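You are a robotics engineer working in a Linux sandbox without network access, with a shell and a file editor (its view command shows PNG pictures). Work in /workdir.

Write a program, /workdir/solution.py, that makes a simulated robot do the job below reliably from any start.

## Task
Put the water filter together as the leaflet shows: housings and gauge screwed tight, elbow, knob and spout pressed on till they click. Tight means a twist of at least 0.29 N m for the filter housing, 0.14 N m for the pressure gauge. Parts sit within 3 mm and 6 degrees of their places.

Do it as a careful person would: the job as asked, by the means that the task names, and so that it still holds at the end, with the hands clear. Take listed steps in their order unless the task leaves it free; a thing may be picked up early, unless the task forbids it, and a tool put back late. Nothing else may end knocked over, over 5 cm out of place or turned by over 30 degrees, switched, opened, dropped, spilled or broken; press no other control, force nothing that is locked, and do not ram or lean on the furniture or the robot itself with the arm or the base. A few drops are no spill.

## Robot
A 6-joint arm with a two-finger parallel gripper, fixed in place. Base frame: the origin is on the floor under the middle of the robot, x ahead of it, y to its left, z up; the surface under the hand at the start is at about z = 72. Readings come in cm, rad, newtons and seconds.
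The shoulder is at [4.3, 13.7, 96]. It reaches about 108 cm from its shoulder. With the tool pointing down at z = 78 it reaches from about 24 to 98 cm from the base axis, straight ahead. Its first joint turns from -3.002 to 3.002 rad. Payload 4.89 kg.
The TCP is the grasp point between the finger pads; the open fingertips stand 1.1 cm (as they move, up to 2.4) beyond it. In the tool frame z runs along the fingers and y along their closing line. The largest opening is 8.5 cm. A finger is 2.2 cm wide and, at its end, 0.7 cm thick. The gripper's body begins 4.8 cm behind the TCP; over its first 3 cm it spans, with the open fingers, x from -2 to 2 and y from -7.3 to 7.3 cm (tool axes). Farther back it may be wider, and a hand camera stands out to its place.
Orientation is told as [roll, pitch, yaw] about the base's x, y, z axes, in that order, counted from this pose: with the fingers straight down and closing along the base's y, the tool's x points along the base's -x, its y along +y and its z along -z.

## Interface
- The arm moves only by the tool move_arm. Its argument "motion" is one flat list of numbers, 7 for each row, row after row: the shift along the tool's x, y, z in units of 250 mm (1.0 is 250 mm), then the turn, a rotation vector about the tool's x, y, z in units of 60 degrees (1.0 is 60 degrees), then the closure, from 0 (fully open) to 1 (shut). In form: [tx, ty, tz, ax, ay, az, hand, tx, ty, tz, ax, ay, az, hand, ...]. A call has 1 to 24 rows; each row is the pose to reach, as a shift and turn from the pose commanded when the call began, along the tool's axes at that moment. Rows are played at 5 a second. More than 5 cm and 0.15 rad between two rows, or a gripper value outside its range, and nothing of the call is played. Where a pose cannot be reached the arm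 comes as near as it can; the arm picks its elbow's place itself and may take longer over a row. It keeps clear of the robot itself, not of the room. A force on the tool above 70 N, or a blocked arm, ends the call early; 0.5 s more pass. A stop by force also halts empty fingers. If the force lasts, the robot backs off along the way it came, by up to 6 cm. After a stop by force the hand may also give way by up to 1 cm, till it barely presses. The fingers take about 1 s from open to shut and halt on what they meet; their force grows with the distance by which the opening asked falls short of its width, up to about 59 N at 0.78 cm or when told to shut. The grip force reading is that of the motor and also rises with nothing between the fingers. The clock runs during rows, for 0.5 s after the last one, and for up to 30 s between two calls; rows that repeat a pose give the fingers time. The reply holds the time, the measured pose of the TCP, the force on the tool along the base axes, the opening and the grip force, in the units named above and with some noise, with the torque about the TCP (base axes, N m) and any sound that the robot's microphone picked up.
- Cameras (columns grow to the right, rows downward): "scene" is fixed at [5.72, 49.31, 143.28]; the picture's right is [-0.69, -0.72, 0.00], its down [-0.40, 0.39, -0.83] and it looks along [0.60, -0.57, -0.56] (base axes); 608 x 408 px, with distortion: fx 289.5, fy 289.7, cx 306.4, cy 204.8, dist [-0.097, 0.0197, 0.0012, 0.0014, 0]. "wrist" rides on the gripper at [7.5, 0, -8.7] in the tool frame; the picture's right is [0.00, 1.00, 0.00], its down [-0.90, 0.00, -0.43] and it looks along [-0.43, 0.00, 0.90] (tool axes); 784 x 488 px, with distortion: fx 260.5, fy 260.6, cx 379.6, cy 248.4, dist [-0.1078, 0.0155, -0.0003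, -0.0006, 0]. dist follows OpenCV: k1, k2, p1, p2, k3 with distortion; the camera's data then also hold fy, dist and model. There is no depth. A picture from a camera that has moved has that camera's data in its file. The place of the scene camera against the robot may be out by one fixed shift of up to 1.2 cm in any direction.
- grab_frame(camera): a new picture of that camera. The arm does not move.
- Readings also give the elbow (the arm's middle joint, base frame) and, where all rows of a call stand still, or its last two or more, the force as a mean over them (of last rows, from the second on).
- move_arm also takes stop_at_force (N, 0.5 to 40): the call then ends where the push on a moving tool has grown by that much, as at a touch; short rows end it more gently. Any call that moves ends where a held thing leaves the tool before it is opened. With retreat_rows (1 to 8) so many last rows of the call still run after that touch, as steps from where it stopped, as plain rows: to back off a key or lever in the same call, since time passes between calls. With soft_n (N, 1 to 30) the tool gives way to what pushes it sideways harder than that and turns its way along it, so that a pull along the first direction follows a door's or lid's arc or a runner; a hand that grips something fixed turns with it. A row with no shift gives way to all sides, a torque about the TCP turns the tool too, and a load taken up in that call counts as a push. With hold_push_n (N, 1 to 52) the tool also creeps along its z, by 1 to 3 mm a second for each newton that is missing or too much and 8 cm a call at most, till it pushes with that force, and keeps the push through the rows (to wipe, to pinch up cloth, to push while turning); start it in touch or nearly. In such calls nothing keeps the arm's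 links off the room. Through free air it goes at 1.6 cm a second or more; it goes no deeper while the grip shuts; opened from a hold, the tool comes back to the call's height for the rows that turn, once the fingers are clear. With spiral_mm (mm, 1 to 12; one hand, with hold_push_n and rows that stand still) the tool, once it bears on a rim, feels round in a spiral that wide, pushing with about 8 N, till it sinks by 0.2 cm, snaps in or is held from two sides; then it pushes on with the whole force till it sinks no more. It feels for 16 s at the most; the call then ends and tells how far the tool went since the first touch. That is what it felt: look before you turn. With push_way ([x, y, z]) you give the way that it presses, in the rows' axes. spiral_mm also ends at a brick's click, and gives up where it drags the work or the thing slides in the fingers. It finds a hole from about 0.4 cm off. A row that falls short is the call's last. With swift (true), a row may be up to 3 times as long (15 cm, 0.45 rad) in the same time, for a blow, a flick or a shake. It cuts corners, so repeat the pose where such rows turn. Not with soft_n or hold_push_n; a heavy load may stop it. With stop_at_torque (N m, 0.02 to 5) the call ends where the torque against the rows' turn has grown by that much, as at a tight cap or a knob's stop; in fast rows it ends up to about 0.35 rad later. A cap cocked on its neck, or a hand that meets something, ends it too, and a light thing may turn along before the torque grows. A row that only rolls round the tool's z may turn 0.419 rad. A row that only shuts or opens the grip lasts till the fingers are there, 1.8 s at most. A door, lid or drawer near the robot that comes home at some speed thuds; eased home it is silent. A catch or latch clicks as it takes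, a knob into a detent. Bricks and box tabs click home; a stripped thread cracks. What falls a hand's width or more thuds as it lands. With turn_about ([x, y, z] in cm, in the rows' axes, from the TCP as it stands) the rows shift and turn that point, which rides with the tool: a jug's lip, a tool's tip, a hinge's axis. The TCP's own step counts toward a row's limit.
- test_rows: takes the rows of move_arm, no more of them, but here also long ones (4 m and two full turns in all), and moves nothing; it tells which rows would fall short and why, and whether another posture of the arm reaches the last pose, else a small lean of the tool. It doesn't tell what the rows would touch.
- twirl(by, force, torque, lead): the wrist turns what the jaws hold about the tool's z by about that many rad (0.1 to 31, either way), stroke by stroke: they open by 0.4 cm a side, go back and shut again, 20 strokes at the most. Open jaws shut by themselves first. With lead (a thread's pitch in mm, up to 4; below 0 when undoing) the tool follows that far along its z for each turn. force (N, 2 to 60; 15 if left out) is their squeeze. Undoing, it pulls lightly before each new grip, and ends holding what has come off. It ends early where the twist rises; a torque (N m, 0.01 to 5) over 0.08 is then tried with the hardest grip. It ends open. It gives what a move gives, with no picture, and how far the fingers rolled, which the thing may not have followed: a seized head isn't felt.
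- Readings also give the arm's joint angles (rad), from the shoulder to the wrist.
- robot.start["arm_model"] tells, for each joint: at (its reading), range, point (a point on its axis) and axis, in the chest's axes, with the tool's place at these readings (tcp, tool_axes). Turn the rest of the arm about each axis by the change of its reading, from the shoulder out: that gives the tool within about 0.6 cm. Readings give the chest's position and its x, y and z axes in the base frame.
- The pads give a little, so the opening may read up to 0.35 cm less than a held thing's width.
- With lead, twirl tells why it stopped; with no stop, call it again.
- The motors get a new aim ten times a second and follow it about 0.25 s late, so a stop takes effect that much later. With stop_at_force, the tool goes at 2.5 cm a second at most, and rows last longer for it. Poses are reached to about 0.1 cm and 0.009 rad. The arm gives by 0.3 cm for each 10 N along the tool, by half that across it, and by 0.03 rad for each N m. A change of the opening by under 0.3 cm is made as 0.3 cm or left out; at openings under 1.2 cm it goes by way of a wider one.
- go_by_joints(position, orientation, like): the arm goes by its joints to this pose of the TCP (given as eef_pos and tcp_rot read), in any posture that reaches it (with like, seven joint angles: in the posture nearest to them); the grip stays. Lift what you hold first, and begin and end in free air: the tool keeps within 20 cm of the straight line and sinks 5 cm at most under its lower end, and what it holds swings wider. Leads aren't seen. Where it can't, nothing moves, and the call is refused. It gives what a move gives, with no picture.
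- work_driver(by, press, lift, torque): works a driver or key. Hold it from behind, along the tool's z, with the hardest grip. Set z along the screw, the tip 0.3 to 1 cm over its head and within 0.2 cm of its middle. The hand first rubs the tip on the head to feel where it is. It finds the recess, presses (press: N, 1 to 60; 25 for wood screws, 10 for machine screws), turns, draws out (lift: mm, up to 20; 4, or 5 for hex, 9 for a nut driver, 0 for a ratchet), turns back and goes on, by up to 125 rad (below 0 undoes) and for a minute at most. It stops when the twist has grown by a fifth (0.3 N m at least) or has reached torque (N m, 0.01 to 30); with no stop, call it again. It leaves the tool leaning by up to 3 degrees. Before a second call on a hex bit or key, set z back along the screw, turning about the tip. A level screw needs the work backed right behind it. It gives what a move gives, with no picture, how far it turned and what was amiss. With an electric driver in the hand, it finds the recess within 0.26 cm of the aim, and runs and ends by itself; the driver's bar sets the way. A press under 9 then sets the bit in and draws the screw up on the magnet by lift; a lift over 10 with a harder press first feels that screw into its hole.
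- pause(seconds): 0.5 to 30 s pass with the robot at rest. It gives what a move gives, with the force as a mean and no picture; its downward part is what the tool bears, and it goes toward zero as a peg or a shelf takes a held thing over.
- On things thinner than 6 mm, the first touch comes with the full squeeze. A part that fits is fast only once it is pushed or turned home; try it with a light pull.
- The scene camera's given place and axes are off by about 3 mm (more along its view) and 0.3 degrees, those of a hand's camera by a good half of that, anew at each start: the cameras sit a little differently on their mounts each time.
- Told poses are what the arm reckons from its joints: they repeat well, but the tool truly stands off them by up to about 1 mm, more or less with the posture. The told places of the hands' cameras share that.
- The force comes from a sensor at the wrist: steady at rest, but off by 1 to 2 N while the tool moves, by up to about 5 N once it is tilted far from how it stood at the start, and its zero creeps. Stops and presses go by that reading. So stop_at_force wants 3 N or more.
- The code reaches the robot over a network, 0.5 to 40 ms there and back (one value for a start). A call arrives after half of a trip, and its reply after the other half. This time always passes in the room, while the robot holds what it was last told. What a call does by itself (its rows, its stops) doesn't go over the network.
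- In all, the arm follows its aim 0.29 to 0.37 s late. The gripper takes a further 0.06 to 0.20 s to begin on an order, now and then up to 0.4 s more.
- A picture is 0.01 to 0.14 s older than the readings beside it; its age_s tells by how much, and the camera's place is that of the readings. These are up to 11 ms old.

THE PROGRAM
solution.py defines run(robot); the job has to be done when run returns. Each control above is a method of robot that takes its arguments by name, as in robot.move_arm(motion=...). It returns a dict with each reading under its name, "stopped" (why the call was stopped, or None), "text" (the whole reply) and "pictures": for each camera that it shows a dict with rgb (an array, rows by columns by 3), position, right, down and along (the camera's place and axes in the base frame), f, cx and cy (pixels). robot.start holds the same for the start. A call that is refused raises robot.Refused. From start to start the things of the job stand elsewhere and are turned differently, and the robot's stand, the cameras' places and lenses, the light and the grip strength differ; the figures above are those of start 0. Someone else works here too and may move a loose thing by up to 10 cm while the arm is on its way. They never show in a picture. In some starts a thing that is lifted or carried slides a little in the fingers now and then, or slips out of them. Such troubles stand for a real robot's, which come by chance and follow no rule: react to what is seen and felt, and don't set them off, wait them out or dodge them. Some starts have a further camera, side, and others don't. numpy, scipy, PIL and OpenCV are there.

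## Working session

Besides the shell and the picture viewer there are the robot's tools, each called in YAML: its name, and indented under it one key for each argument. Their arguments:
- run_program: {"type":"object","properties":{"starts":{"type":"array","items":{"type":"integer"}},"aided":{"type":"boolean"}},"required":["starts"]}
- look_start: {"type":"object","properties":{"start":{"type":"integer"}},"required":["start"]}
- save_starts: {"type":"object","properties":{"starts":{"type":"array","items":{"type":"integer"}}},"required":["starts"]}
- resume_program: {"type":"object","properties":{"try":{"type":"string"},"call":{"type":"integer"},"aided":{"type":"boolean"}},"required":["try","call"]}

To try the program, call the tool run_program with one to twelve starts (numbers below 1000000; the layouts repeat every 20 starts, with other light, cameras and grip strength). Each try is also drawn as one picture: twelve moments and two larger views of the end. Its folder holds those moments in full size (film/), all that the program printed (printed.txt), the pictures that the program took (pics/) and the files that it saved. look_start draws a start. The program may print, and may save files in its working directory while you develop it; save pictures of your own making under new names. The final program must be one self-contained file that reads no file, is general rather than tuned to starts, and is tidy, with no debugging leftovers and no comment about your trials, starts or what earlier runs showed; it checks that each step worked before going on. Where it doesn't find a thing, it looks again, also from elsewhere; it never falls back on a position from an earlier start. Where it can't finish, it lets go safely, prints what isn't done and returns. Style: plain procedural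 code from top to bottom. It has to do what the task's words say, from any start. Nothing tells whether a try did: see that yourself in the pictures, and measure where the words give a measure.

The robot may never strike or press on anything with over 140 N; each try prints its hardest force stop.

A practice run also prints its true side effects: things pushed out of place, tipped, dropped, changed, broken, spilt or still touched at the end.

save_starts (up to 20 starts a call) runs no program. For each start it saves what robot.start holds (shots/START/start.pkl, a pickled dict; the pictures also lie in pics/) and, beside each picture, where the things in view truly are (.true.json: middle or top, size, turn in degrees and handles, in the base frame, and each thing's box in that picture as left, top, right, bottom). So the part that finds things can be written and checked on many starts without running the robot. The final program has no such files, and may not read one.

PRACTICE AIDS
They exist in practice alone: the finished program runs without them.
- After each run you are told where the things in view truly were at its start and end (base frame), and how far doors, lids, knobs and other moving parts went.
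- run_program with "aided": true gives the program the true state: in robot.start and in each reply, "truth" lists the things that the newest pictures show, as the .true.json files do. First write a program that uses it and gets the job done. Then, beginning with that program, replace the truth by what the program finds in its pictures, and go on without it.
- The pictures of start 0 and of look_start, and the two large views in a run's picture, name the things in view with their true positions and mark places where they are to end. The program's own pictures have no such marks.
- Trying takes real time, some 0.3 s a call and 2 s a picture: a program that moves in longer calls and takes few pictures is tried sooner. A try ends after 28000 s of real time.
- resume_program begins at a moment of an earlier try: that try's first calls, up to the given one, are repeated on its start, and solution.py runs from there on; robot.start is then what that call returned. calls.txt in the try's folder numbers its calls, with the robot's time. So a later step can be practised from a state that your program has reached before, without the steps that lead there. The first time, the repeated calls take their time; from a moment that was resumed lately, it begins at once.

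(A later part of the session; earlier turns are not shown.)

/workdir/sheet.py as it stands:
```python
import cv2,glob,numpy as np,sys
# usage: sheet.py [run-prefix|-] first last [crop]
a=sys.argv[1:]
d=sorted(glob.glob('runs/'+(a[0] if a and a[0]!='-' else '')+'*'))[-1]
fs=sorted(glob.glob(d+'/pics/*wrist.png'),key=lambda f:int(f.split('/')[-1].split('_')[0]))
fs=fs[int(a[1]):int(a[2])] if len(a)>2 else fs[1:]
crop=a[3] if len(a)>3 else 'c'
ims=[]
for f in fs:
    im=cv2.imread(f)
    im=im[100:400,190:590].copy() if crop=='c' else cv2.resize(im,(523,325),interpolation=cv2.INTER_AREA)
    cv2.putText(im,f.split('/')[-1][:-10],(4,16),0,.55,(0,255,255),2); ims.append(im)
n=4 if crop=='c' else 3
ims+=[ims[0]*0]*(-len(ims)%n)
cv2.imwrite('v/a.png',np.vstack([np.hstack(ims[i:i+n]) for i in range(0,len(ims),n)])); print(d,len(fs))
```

View /workdir/runs/044_start105/film.png

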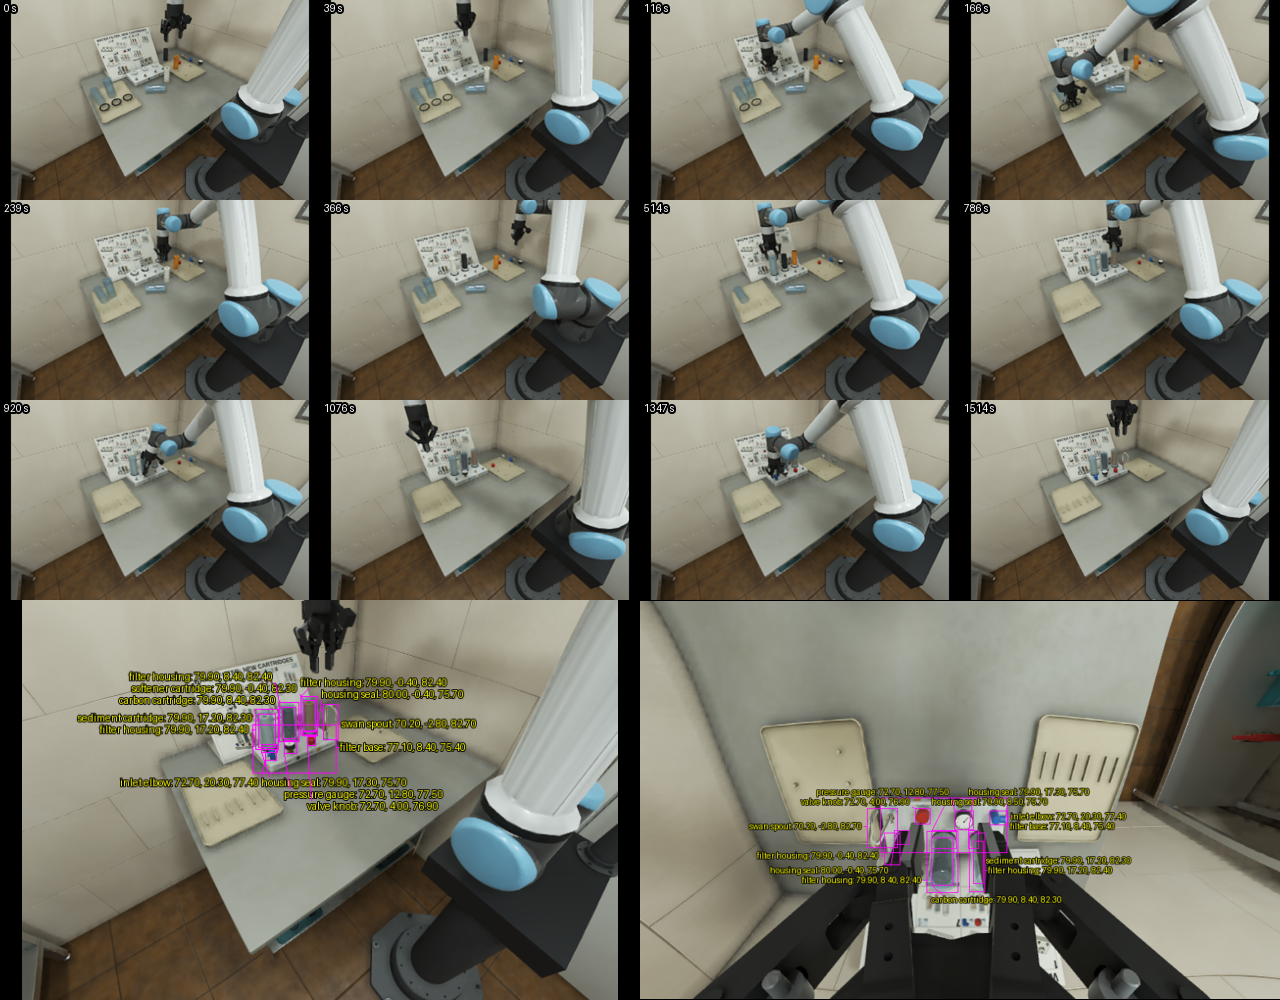

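```bash
cd /workdir && awk '$4=="grab_frame"{n++; if($2>980&&$2<1080) print n,$0}' runs/044_start105/calls.txt | head -12; n=$(awk '$4=="grab_frame"{n++; if($2>980){print n; exit}}' runs/044_start105/calls.txt); python3 sheet.py 044_start105 $n $((n+6)) f
```

```text
100 639 1036.0 s grab_frame
101 642 1040.0 s grab_frame
102 645 1043.2 s grab_frame
103 648 1046.3 s grab_frame
104 652 1054.5 s grab_frame
105 662 1070.0 s grab_frame
106 664 1072.3 s grab_frame
107 667 1075.5 s grab_frame
108 669 1077.3 s grab_frame
runs/044_start105 6
```

View /workdir/v/a.png

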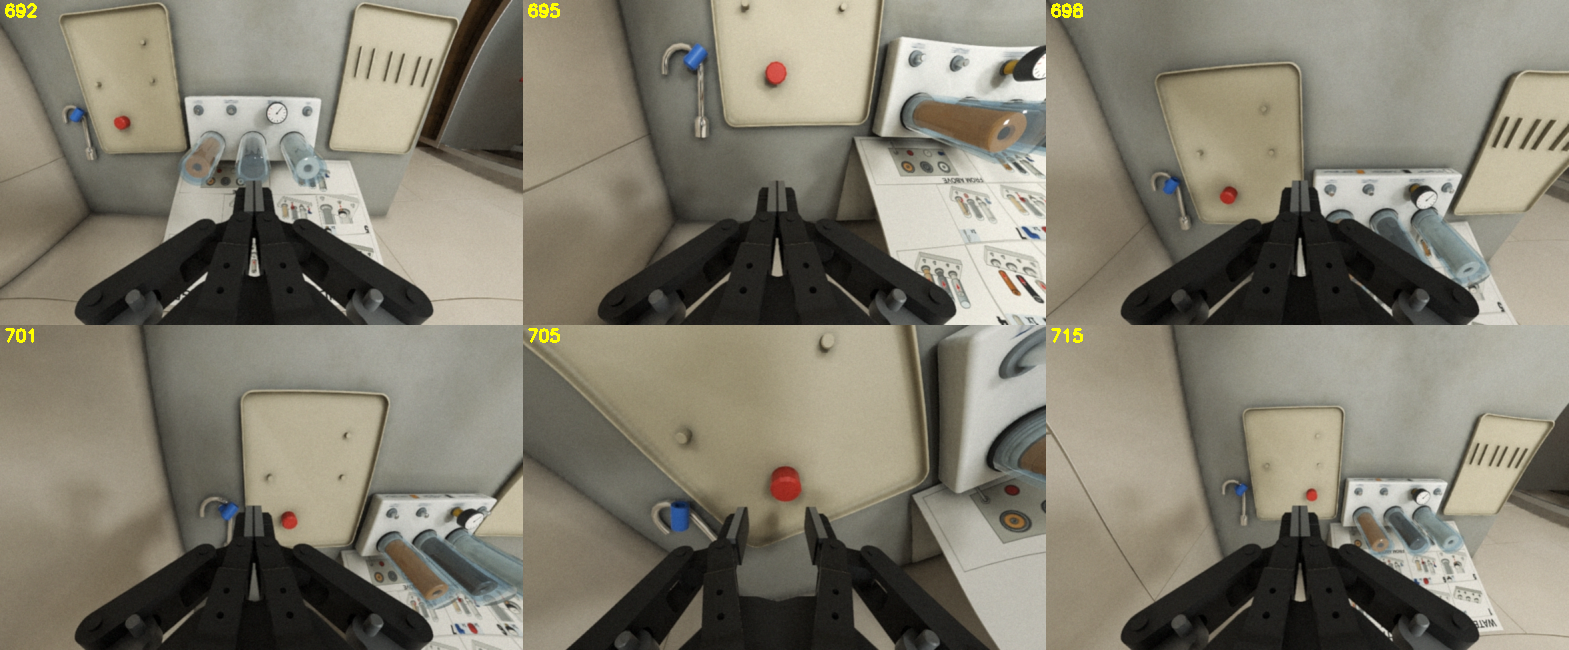

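run_program:
  starts: [107,108,109,110,111,112,113]

```text
start 107: the program ran to its end; ended at 1679 s after 978 calls; force stops 0; side effects: none; picture: runs/045_start107/film.png
truly, at the start (base frame, cm): filter base middle [87.2, -1.6, 75.4], turned -90.0 degrees; housing seal middle [74.2, 34.5, 73.6], turned -90.0 degrees; sediment cartridge middle [85.1, -39.8, 77.8], turned -106.0 degrees; housing seal middle [74.2, 27.4, 73.6], turned -90.0 degrees; carbon cartridge middle [93.3, -26.0, 77.2], turned -170.0 degrees; housing seal middle [74.2, 20.3, 73.6], turned -90.0 degrees; softener cartridge middle [76.9, -36.4, 77.8], turned -55.0 degrees; filter housing middle [67.8, 28.7, 75.4], turned 22.0 degrees; filter housing middle [82.2, 27.4, 79.0], turned -90.0 degrees; filter housing middle [74.1, 9.8, 75.1], turned -155.0 degrees; inlet elbow middle [62.8, 4.0, 72.9], turned -121.0 degrees; pressure gauge middle [73.4, -2.7, 73.7], turned -89.0 degrees; valve knob middle [70.4, -50.0, 73.1], turned 77.0 degrees; swan spout middle [85.8, -46.9, 72.8], turned -37.0 degrees; draining tray middle [78.7, 27.4, 72.7], turned -90.0 degrees
truly, at the end (base frame, cm): filter base middle [87.2, -1.6, 75.4], turned -90.0 degrees; sediment cartridge middle [89.9, 7.2, 82.3], turned -75.0 degrees; housing seal middle [90.0, -10.4, 75.7], turned -120.0 degrees; carbon cartridge middle [90.0, -1.5, 82.3], turned -154.0 degrees; housing seal middle [90.0, 7.2, 75.7], turned -172.0 degrees; softener cartridge middle [89.9, -10.4, 82.3], turned -39.0 degrees; filter housing middle [90.0, -10.4, 82.4], turned 137.0 degrees; filter housing middle [90.0, 7.2, 82.4], turned -111.0 degrees; filter housing middle [90.0, -1.6, 82.4], turned -27.0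 degrees; inlet elbow middle [82.8, 10.3, 77.4], turned -92.0 degrees; pressure gauge middle [82.8, 2.8, 77.5], turned -84.0 degrees; valve knob middle [82.8, -6.0, 76.9], turned 137.0 degrees; swan spout middle [80.3, -12.8, 82.7], turned -90.0 degrees; draining tray middle [78.7, 27.4, 72.7], turned -90.0 degrees
Step 9: the fingers met something on their way to the housing
Step 9: the part slipped out of the fingers
The water filter is put together.

start 108: the program ran to its end; ended at 1388 s after 863 calls; force stops 0; side effects: none; picture: runs/045_start108/film.png
truly, at the start (base frame, cm): filter base middle [81.4, 14.2, 75.4], turned -89.0 degrees; housing seal middle [68.5, 50.2, 73.6], turned -95.0 degrees; sediment cartridge middle [69.0, 8.1, 77.2], turned -180.0 degrees; housing seal middle [67.9, 43.1, 73.6], turned -95.0 degrees; carbon cartridge middle [81.2, -21.1, 77.8], turned -39.0 degrees; housing seal middle [67.3, 36.0, 73.6], turned -95.0 degrees; softener cartridge middle [61.2, 13.9, 77.2], turned -96.0 degrees; filter housing middle [80.5, 49.6, 79.0], turned -95.0 degrees; filter housing middle [75.9, 42.5, 79.0], turned -95.0 degrees; filter housing middle [53.5, 22.7, 74.8], turned 75.0 degrees; inlet elbow middle [99.2, -7.7, 72.9], turned 27.0 degrees; pressure gauge middle [75.1, -7.2, 74.3], turned -113.0 degrees; valve knob middle [95.3, -14.2, 73.1], turned -60.0 degrees; swan spout middle [78.5, -30.5, 73.4], turned 144.0 degrees
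truly, at the end (base frame, cm): filter base middle [81.4, 14.2, 75.4], turned -89.0 degrees; housing seal middle [84.4, 5.4, 75.7], turned -115.0 degrees; sediment cartridge middle [83.9, 23.0, 82.3], turned -179.0 degrees; housing seal middle [84.2, 14.3, 75.7], turned -135.0 degrees; carbon cartridge middle [84.2, 14.2, 82.3], turned -8.0 degrees; housing seal middle [84.0, 23.0, 75.7], turned -123.0 degrees; softener cartridge middle [84.3, 5.4, 82.3], turned -110.0 degrees; filter housing middle [84.2, 14.2, 82.4], turned -158.0 degrees; filter housing middle [83.9, 23.0, 82.4], turned -113.0 degrees; filter housing middle [84.4, 5.4, 82.4], turned 150.0 degrees; inlet elbow middle [76.7, 25.9, 77.4], turned -89.0 degrees; pressure gauge middle [76.9, 18.5, 77.5], turned -95.0 degrees; valve knob middle [77.1, 9.7, 76.9], turned -45.0 degrees; swan spout middle [74.8, 2.9, 82.7], turned -91.0 degrees
The water filter is put together.

start 109: the program ran to its end; ended at 1516 s after 916 calls; force stops 0; side effects: none; picture: runs/045_start109/film.png
truly, at the start (base frame, cm): filter base middle [71.0, 8.0, 75.4], turned -86.0 degrees; housing seal middle [56.9, 45.8, 73.6], turned -92.0 degrees; sediment cartridge middle [84.9, -17.6, 77.2], turned 92.0 degrees; housing seal middle [56.7, 38.7, 73.6], turned -92.0 degrees; carbon cartridge middle [67.5, -29.7, 77.8], turned 145.0 degrees; housing seal middle [56.4, 31.6, 73.6], turned -92.0 degrees; softener cartridge middle [71.9, -19.6, 77.8], turned 25.0 degrees; filter housing middle [71.9, 46.1, 79.0], turned -121.0 degrees; filter housing middle [64.7, 38.4, 79.0], turned -92.0 degrees; filter housing middle [53.3, 16.8, 74.8], turned 141.0 degrees; inlet elbow middle [61.1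, -17.0, 73.5], turned 105.0 degrees; pressure gauge middle [51.6, 0.6, 73.7], turned 143.0 degrees; valve knob middle [74.2, -29.1, 73.7], turned -141.0 degrees; swan spout middle [66.8, -36.3, 72.8], turned -9.0 degrees; draining tray middle [61.5, -20.9, 72.9], turned -94.0 degrees; leaflet middle [89.2, 12.4, 85.3], turned -90.0 degrees
truly, at the end (base frame, cm): filter base middle [71.0, 8.1, 75.4], turned -86.0 degrees; housing seal middle [74.4, -0.5, 75.7], turned -102.0 degrees; sediment cartridge middle [73.1, 17.1, 82.3], turned 126.0 degrees; housing seal middle [73.8, 8.3, 75.7], turned -133.0 degrees; carbon cartridge middle [73.7, 8.3, 82.3], turned 180.0 degrees; housing seal middle [73.1, 17.1, 75.7], turned -131.0 degrees; softener cartridge middle [74.3, -0.5, 82.3], turned 43.0 degrees; filter housing middle [73.7, 8.3, 82.4], turned -165.0 degrees; filter housing middle [73.1, 17.0, 82.4], turned -107.0 degrees; filter housing middle [74.4, -0.5, 82.4], turned -29.0 degrees; inlet elbow middle [65.7, 19.6, 77.4], turned -86.0 degrees; pressure gauge middle [66.3, 12.1, 77.5], turned 151.0 degrees; valve knob middle [66.9, 3.3, 76.9], turned -136.0 degrees; swan spout middle [64.9, -3.6, 82.7], turned -86.0 degrees; leaflet middle [89.2, 12.4, 85.3], turned -90.0 degrees
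Step 12: the elbow seems to have moved
The water filter is put together.

start 110: the program ran to its end; ended at 1396 s after 842 calls; force stops 0; side effects: none; picture: runs/045_start110/film.png
truly, at the start (base frame, cm): filter base middle [76.8, -0.7, 75.4], turned -91.0 degrees; housing seal middle [63.4, 34.9, 73.6], turned -94.0 degrees; sediment cartridge middle [87.8, -41.8, 77.2], turned -36.0 degrees; housing seal middle [62.8, 27.8, 73.6], turned -94.0 degrees; carbon cartridge middle [64.2, -47.7, 77.2], turned 166.0 degrees; housing seal middle [62.3, 20.7, 73.6], turned -94.0 degrees; softener cartridge middle [75.6, -34.8, 77.8], turned 165.0 degrees; filter housing middle [78.3, 35.0, 79.0], turned -35.0 degrees; filter housing middle [70.8, 27.2, 79.0], turned -94.0 degrees; filter housing middle [74.3, 19.4, 79.0], turned -94.0 degrees; inlet elbow middle [59.6, 3.6, 72.9], turned 65.0 degrees; pressure gauge middle [58.5, -9.5, 73.7], turned -61.0 degrees; valve knob middle [65.4, -8.2, 73.1], turned 33.0 degrees; swan spout middle [66.3, -29.9, 73.4], turned -57.0 degrees; draining tray middle [67.3, 27.5, 72.7], turned -94.0 degrees
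truly, at the end (base frame, cm): filter base middle [76.7, -0.8, 75.4], turned -91.0 degrees; housing seal middle [79.3, -9.6, 75.7], turned -107.0 degrees; sediment cartridge middle [79.7, 8.1, 82.3], turned -9.0 degrees; housing seal middle [79.5, -0.8, 75.7], turned -152.0 degrees; carbon cartridge middle [79.5, -0.7, 82.3], turned -165.0 degrees; housing seal middle [79.7, 8.0, 75.7], turned -139.0 degrees; softener cartridge middle [79.3, -9.6, 82.3], turned 179.0 degrees; filter housing middle [79.5, -0.8, 82.4], turned -85.0 degrees; filter housing middle [79.4, -9.6, 82.4], turned -144.0 degrees; filter housing middle [79.7, 8.0, 82.4], turned -83.0 degrees; inlet elbow middle [72.5, 11.2, 77.4], turned -91.0 degrees; pressure gauge middle [72.4, 3.7, 77.5], turned -46.0 degrees; valve knob middle [72.2, -5.1, 76.9], turned 33.0 degrees; swan spout middle [69.6, -11.9, 82.7], turned -90.0 degrees; draining tray middle [67.3, 27.5, 72.7], turned -94.0 degrees
Step 10: the gauge seems to have moved
The water filter is put together.

start 111: the program ran to its end; ended at 1457 s after 924 calls; force stops 0; side effects: none; picture: runs/045_start111/film.png
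truly, at the start (base frame, cm): filter base middle [77.2, 8.4, 75.4], turned -90.0 degrees; housing seal middle [64.2, 44.5, 73.6], turned -90.0 degrees; sediment cartridge middle [74.1, -19.3, 77.8], turned -105.0 degrees; housing seal middle [64.2, 37.4, 73.6], turned -90.0 degrees; carbon cartridge middle [67.3, -27.6, 77.8], turned -135.0 degrees; housing seal middle [64.2, 30.3, 73.6], turned -90.0 degrees; softener cartridge middle [82.8, -39.0, 77.2], turned -20.0 degrees; filter housing middle [60.8, 17.7, 74.8], turned 100.0 degrees; filter housing middle [72.2, 37.4, 79.0], turned -90.0 degrees; filter housing middle [51.4, 22.8, 74.8], turned 97.0 degrees; inlet elbow middle [75.5, -39.6, 72.9], turned 92.0 degrees; pressure gauge middle [64.2, 0.7, 73.7], turned -176.0 degrees; valve knob middle [49.7, 2.8, 73.1], turned -132.0 degrees; swan spout middle [85.9, -26.0, 72.8], turned 115.0 degrees; draining tray middle [68.7, 37.4, 72.7], turned -90.0 degrees
truly, at the end (base frame, cm): filter base middle [77.1, 8.3, 75.4], turned -90.0 degrees; housing seal middle [80.0, -0.5, 75.7], turned -103.0 degrees; sediment cartridge middle [79.9, 17.1, 82.3], turned -74.0 degrees; housing seal middle [79.9, 8.4, 75.7], turned -136.0 degrees; carbon cartridge middle [79.9, 8.3, 82.3], turned -105.0 degrees; housing seal middle [79.9, 17.2, 75.7], turned -137.0 degrees; softener cartridge middle [80.0, -0.5, 82.3], turned 42.0 degrees; filter housing middle [79.9, 8.4, 82.4], turned -7.0 degrees; filter housing middle [79.9, 17.2, 82.4], turned -109.0 degrees; filter housing middle [80.0, -0.4, 82.4], turned 122.0 degrees; inlet elbow middle [72.7, 20.2, 77.4], turned -90.0 degrees; pressure gauge middle [72.7, 12.7, 77.5], turned -169.0 degrees; valve knob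 middle [72.8, 3.9, 76.9], turned -132.0 degrees; swan spout middle [70.3, -2.9, 82.7], turned -89.0 degrees
The water filter is put together.

start 112: the program ran to its end; ended at 1411 s after 772 calls; force stops 0; side effects: filter housing1 on the floor; picture: runs/045_start112/film.png
truly, at the start (base frame, cm): filter base middle [75.7, -7.1, 75.4], turned -95.0 degrees; housing seal middle [64.0, 30.9, 73.6], turned -92.0 degrees; sediment cartridge middle [77.6, -38.2, 77.8], turned -108.0 degrees; housing seal middle [63.8, 23.8, 73.6], turned -92.0 degrees; carbon cartridge middle [79.9, -44.9, 77.8], turned -80.0 degrees; housing seal middle [63.5, 16.6, 73.6], turned -92.0 degrees; softener cartridge middle [76.2, -28.4, 77.8], turned -90.0 degrees; filter housing middle [76.1, 30.8, 79.0], turned -92.0 degrees; filter housing middle [71.8, 23.5, 79.0], turned -92.0 degrees; filter housing middle [75.5, 15.8, 79.0], turned -92.0 degrees; inlet elbow middle [81.1, -29.8, 73.5], turned -20.0 degrees; pressure gauge middle [71.1, -40.3, 74.3], turned -174.0 degrees; valve knob middle [89.4, -33.0, 73.1], turned -63.0 degrees; swan spout middle [72.2, -52.6, 72.8], turned 6.0 degrees; draining tray middle [68.3, 23.6, 72.7], turned -92.0 degrees
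truly, at the end (base frame, cm): filter base middle [75.7, -7.1, 75.4], turned -95.0 degrees; housing seal middle [77.7, -16.1, 75.7], turned -113.0 degrees; sediment cartridge middle [79.2, 1.4, 82.3], turned -83.0 degrees; housing seal middle [79.3, 1.4, 75.7], turned -144.0 degrees; carbon cartridge middle [78.4, -7.3, 82.3], turned -55.0 degrees; housing seal middle [78.5, -7.4, 75.7], turned -112.0 degrees; softener cartridge middle [77.7, -16.1, 82.3], turned -81.0 degrees; filter housing middle [78.5, -7.4, 82.4], turned -150.0 degrees; filter housing middle [79.3, 1.4, 82.4], turned -86.0 degrees; inlet elbow middle [81.1, -29.8, 73.5], turned -20.0 degrees; pressure gauge middle [71.1, -40.3, 74.3], turned -174.0 degrees; valve knob middle [89.4, -33.0, 73.1], turned -63.0 degrees; swan spout middle [72.2, -52.6, 72.8], turned 6.0 degrees; draining tray middle [68.3, 23.6, 72.7], turned -92.0 degrees
Step 8: the part slipped out of the fingers
Step 9: no housing is to be seen
Step 9: no housing is to be seen
Step 9: no housing is to be seen
Step 9: no housing is to be seen
Step 9: no housing is to be seen
Step 9: no housing is to be seen
Not fitted: housing, gauge, knob, elbow, spout

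start 113: the program ran to its end; ended at 1460 s after 914 calls; force stops 0; side effects: none; picture: runs/045_start113/film.png
truly, at the start (base frame, cm): filter base middle [77.2, 3.4, 75.4], turned -90.0 degrees; housing seal middle [64.2, 39.5, 73.6], turned -90.0 degrees; sediment cartridge middle [65.1, -0.3, 77.2], turned 103.0 degrees; housing seal middle [64.2, 32.4, 73.6], turned -90.0 degrees; carbon cartridge middle [76.9, -31.2, 77.8], turned 169.0 degrees; housing seal middle [64.2, 25.3, 73.6], turned -90.0 degrees; softener cartridge middle [57.6, 3.8, 77.2], turned 138.0 degrees; filter housing middle [80.4, 35.2, 75.4], turned 104.0 degrees; filter housing middle [72.2, 32.4, 79.0], turned -90.0 degrees; filter housing middle [60.4, 13.4, 74.8], turned -38.0 degrees; inlet elbow middle [70.6, -19.1, 73.5], turned -137.0 degrees; pressure gauge middle [53.4, -3.7, 73.7], turned -77.0 degrees; valve knob middle [69.3, -40.3, 73.1], turned -85.0 degrees; swan spout middle [62.3, -14.6, 73.9], turned 89.0 degrees; draining tray middle [68.7, 32.4, 72.7], turned -90.0 degrees
truly, at the end (base frame, cm): filter base middle [77.1, 3.4, 75.4], turned -90.0 degrees; housing seal middle [79.9, -5.4, 75.7], turned -106.0 degrees; sediment cartridge middle [80.0, 12.2, 82.3], turned 117.0 degrees; housing seal middle [80.0, 3.4, 75.7], turned -136.0 degrees; carbon cartridge middle [79.9, 3.4, 82.3], turned -176.0 degrees; housing seal middle [80.0, 12.2, 75.7], turned -135.0 degrees; softener cartridge middle [80.0, -5.5, 82.3], turned 137.0 degrees; filter housing middle [79.9, -5.4, 82.4], turned 170.0 degrees; filter housing middle [80.0, 12.2, 82.4], turned -110.0 degrees; filter housing middle [79.9, 3.4, 82.4], turned -42.0 degrees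; inlet elbow middle [72.8, 15.3, 77.4], turned -90.0 degrees; pressure gauge middle [72.8, 7.8, 77.5], turned -55.0 degrees; valve knob middle [72.7, -1.0, 76.9], turned -53.0 degrees; swan spout middle [70.2, -7.8, 82.7], turned -90.0 degrees; draining tray middle [68.7, 32.4, 72.7], turned -90.0 degrees
Step 13: the fingers met something on their way to the spout
The water filter is put together.
```

```bash
cd /workdir; ls runs | tail -20; ls runs/045_start112; cat runs/045_start112/printed.txt; cmp sol.py solution.py && echo same
```

```text
039_start4
039_start9
040_start11
041_start9
042_start4
043_start0
044_start100
044_start101
044_start102
044_start103
044_start104
044_start105
044_start106
045_start107
045_start108
045_start109
045_start110
045_start111
045_start112
045_start113
calls.txt
film
film.png
pics
printed.txt
solution.py
Step 8: the part slipped out of the fingers
Step 9: no housing is to be seen
Step 9: no housing is to be seen
Step 9: no housing is to be seen
Step 9: no housing is to be seen
Step 9: no housing is to be seen
Step 9: no housing is to be seen
Not fitted: housing, gauge, knob, elbow, spout
same
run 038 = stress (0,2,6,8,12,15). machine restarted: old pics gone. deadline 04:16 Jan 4
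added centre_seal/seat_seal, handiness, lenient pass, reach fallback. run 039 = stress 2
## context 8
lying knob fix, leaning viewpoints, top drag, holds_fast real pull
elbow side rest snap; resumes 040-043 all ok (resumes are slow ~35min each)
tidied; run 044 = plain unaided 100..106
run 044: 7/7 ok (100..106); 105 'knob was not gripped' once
```

View /workdir/runs/045_start112/film.png

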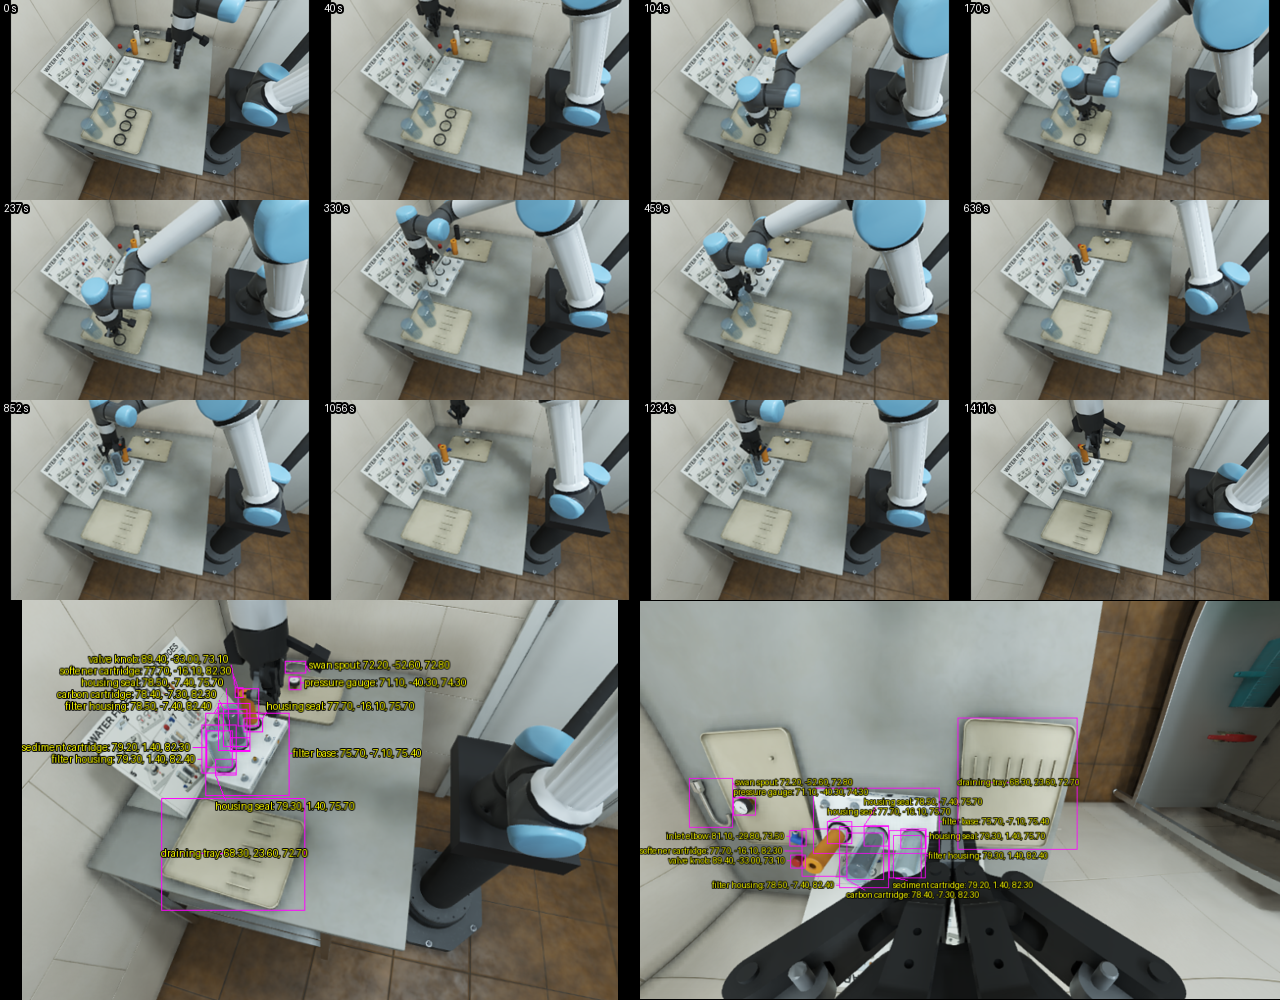

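```bash
cd /workdir; wc -l runs/045_start112/calls.txt; awk '{print substr($0,1,170)}' runs/045_start112/calls.txt | sed -n '255,345p'; ls runs/045_start112/pics | wc -l; ls runs/045_start112/pics | head -20; wc -l src/*
```

```text
772 runs/045_start112/calls.txt
255 418.7 s move_arm
256 420.0 s move_arm
257 421.1 s move_arm
258 422.9 s move_arm
259 424.1 s move_arm
260 425.8 s move_arm
261 425.8 s grab_frame
262 435.7 s move_arm
263 435.8 s grab_frame
264 437.8 s move_arm
265 437.9 s grab_frame
266 440.3 s move_arm
267 440.4 s grab_frame
268 446.0 s move_arm
269 448.6 s move_arm
270 449.7 s move_arm
271 449.7 s grab_frame
272 451.0 s move_arm
273 453.3 s move_arm
274 455.5 s move_arm
275 457.7 s move_arm
276 457.8 s grab_frame
277 459.1 s move_arm
278 460.9 s move_arm
279 462.8 s move_arm
280 464.0 s move_arm
281 464.0 s grab_frame
282 465.3 s move_arm
283 467.7 s move_arm
284 468.6 s move_arm
285 469.5 s move_arm
286 470.5 s move_arm
287 473.0 s move_arm
288 477.8 s move_arm
289 479.9 s move_arm
290 480.9 s move_arm
291 482.7 s move_arm
292 486.1 s move_arm
293 487.2 s move_arm
294 489.6 s move_arm
295 490.9 s move_arm
296 493.3 s move_arm
297 494.4 s move_arm
298 496.7 s move_arm
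299 497.9 s move_arm
300 500.3 s move_arm
301 501.6 s move_arm
302 504.2 s move_arm
303 505.5 s move_arm
304 507.9 s move_arm
305 509.9 s move_arm
306 512.2 s move_arm
307 514.1 s move_arm
308 516.4 s move_arm
309 517.5 s move_arm
310 520.0 s move_arm
311 521.1 s move_arm
312 523.5 s move_arm
313 524.8 s move_arm
314 527.1 s move_arm
315 528.3 s move_arm
316 530.7 s move_arm
317 532.0 s move_arm
318 533.9 s move_arm
319 535.6 s move_arm
320 536.9 s move_arm
321 538.7 s move_arm
322 540.1 s move_arm
323 542.3 s move_arm
324 543.4 s move_arm
325 544.6 s move_arm
326 545.7 s move_arm
327 546.9 s move_arm
328 548.7 s move_arm
329 549.8 s move_arm
330 552.0 s move_arm
331 553.2 s move_arm
332 555.1 s move_arm
333 555.1 s grab_frame
334 562.4 s move_arm
335 563.5 s move_arm
336 564.6 s move_arm
337 564.7 s grab_frame
338 566.8 s move_arm
339 566.8 s grab_frame
340 569.2 s move_arm
341 569.2 s grab_frame
342 574.0 s move_arm
343 575.7 s move_arm
344 576.8 s move_arm
345 578.0 s move_arm
462
000_scene.json
000_scene.png
000_wrist.json
000_wrist.png
001_wrist.json
001_wrist.png
007_wrist.json
007_wrist.png
009_wrist.json
009_wrist.png
011_wrist.json
011_wrist.png
014_wrist.json
014_wrist.png
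016_wrist.json
016_wrist.png
018_wrist.json
018_wrist.png
021_wrist.json
021_wrist.png
  203 src/a_geometry.py
   60 src/b_arm.py
  279 src/c_vision.py
  347 src/d_find.py
  177 src/e_move.py
  216 src/f_look.py
  277 src/g_grasp.py
  218 src/h_fit.py
  204 src/i_run.py
 1981 total
```

```bash
cd /workdir; sed -n '345,375p' runs/045_start112/calls.txt; cat sheet.py; ls runs/045_start112/pics | awk -F_ '$1>=333 && $1<=380' | grep png | tr '\n' ' '
```

```text
345 578.0 s move_arm
346 578.0 s grab_frame
347 579.2 s move_arm
348 581.8 s move_arm
349 583.9 s move_arm
350 586.2 s move_arm
351 586.2 s grab_frame
352 587.6 s move_arm
353 589.3 s move_arm
354 591.3 s move_arm
355 592.7 s move_arm
356 594.9 s move_arm
357 596.6 s move_arm
358 596.6 s grab_frame
359 599.1 s move_arm
360 599.1 s grab_frame
361 601.3 s move_arm
362 601.4 s grab_frame
363 603.2 s move_arm
364 603.2 s grab_frame
365 605.5 s move_arm
366 605.5 s grab_frame
367 607.9 s move_arm
368 607.9 s grab_frame
369 612.6 s move_arm
370 613.8 s move_arm
371 613.8 s grab_frame
372 616.0 s move_arm
373 617.1 s move_arm
374 617.2 s grab_frame
375 619.4 s move_arm
import cv2,glob,numpy as np,sys
# usage: sheet.py [run-prefix|-] first last [crop]
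a=sys.argv[1:]
d=sorted(glob.glob('runs/'+(a[0] if a and a[0]!='-' else '')+'*'))[-1]
fs=sorted(glob.glob(d+'/pics/*wrist.png'),key=lambda f:int(f.split('/')[-1].split('_')[0]))
fs=fs[int(a[1]):int(a[2])] if len(a)>2 else fs[1:]
crop=a[3] if len(a)>3 else 'c'
ims=[]
for f in fs:
    im=cv2.imread(f)
    im=im[100:400,190:590].copy() if crop=='c' else cv2.resize(im,(523,325),interpolation=cv2.INTER_AREA)
    cv2.putText(im,f.split('/')[-1][:-10],(4,16),0,.55,(0,255,255),2); ims.append(im)
n=4 if crop=='c' else 3
ims+=[ims[0]*0]*(-len(ims)%n)
cv2.imwrite('v/a.png',np.vstack([np.hstack(ims[i:i+n]) for i in range(0,len(ims),n)])); print(d,len(fs))
374_wrist.png 378_wrist.png 380_wrist.png 
```

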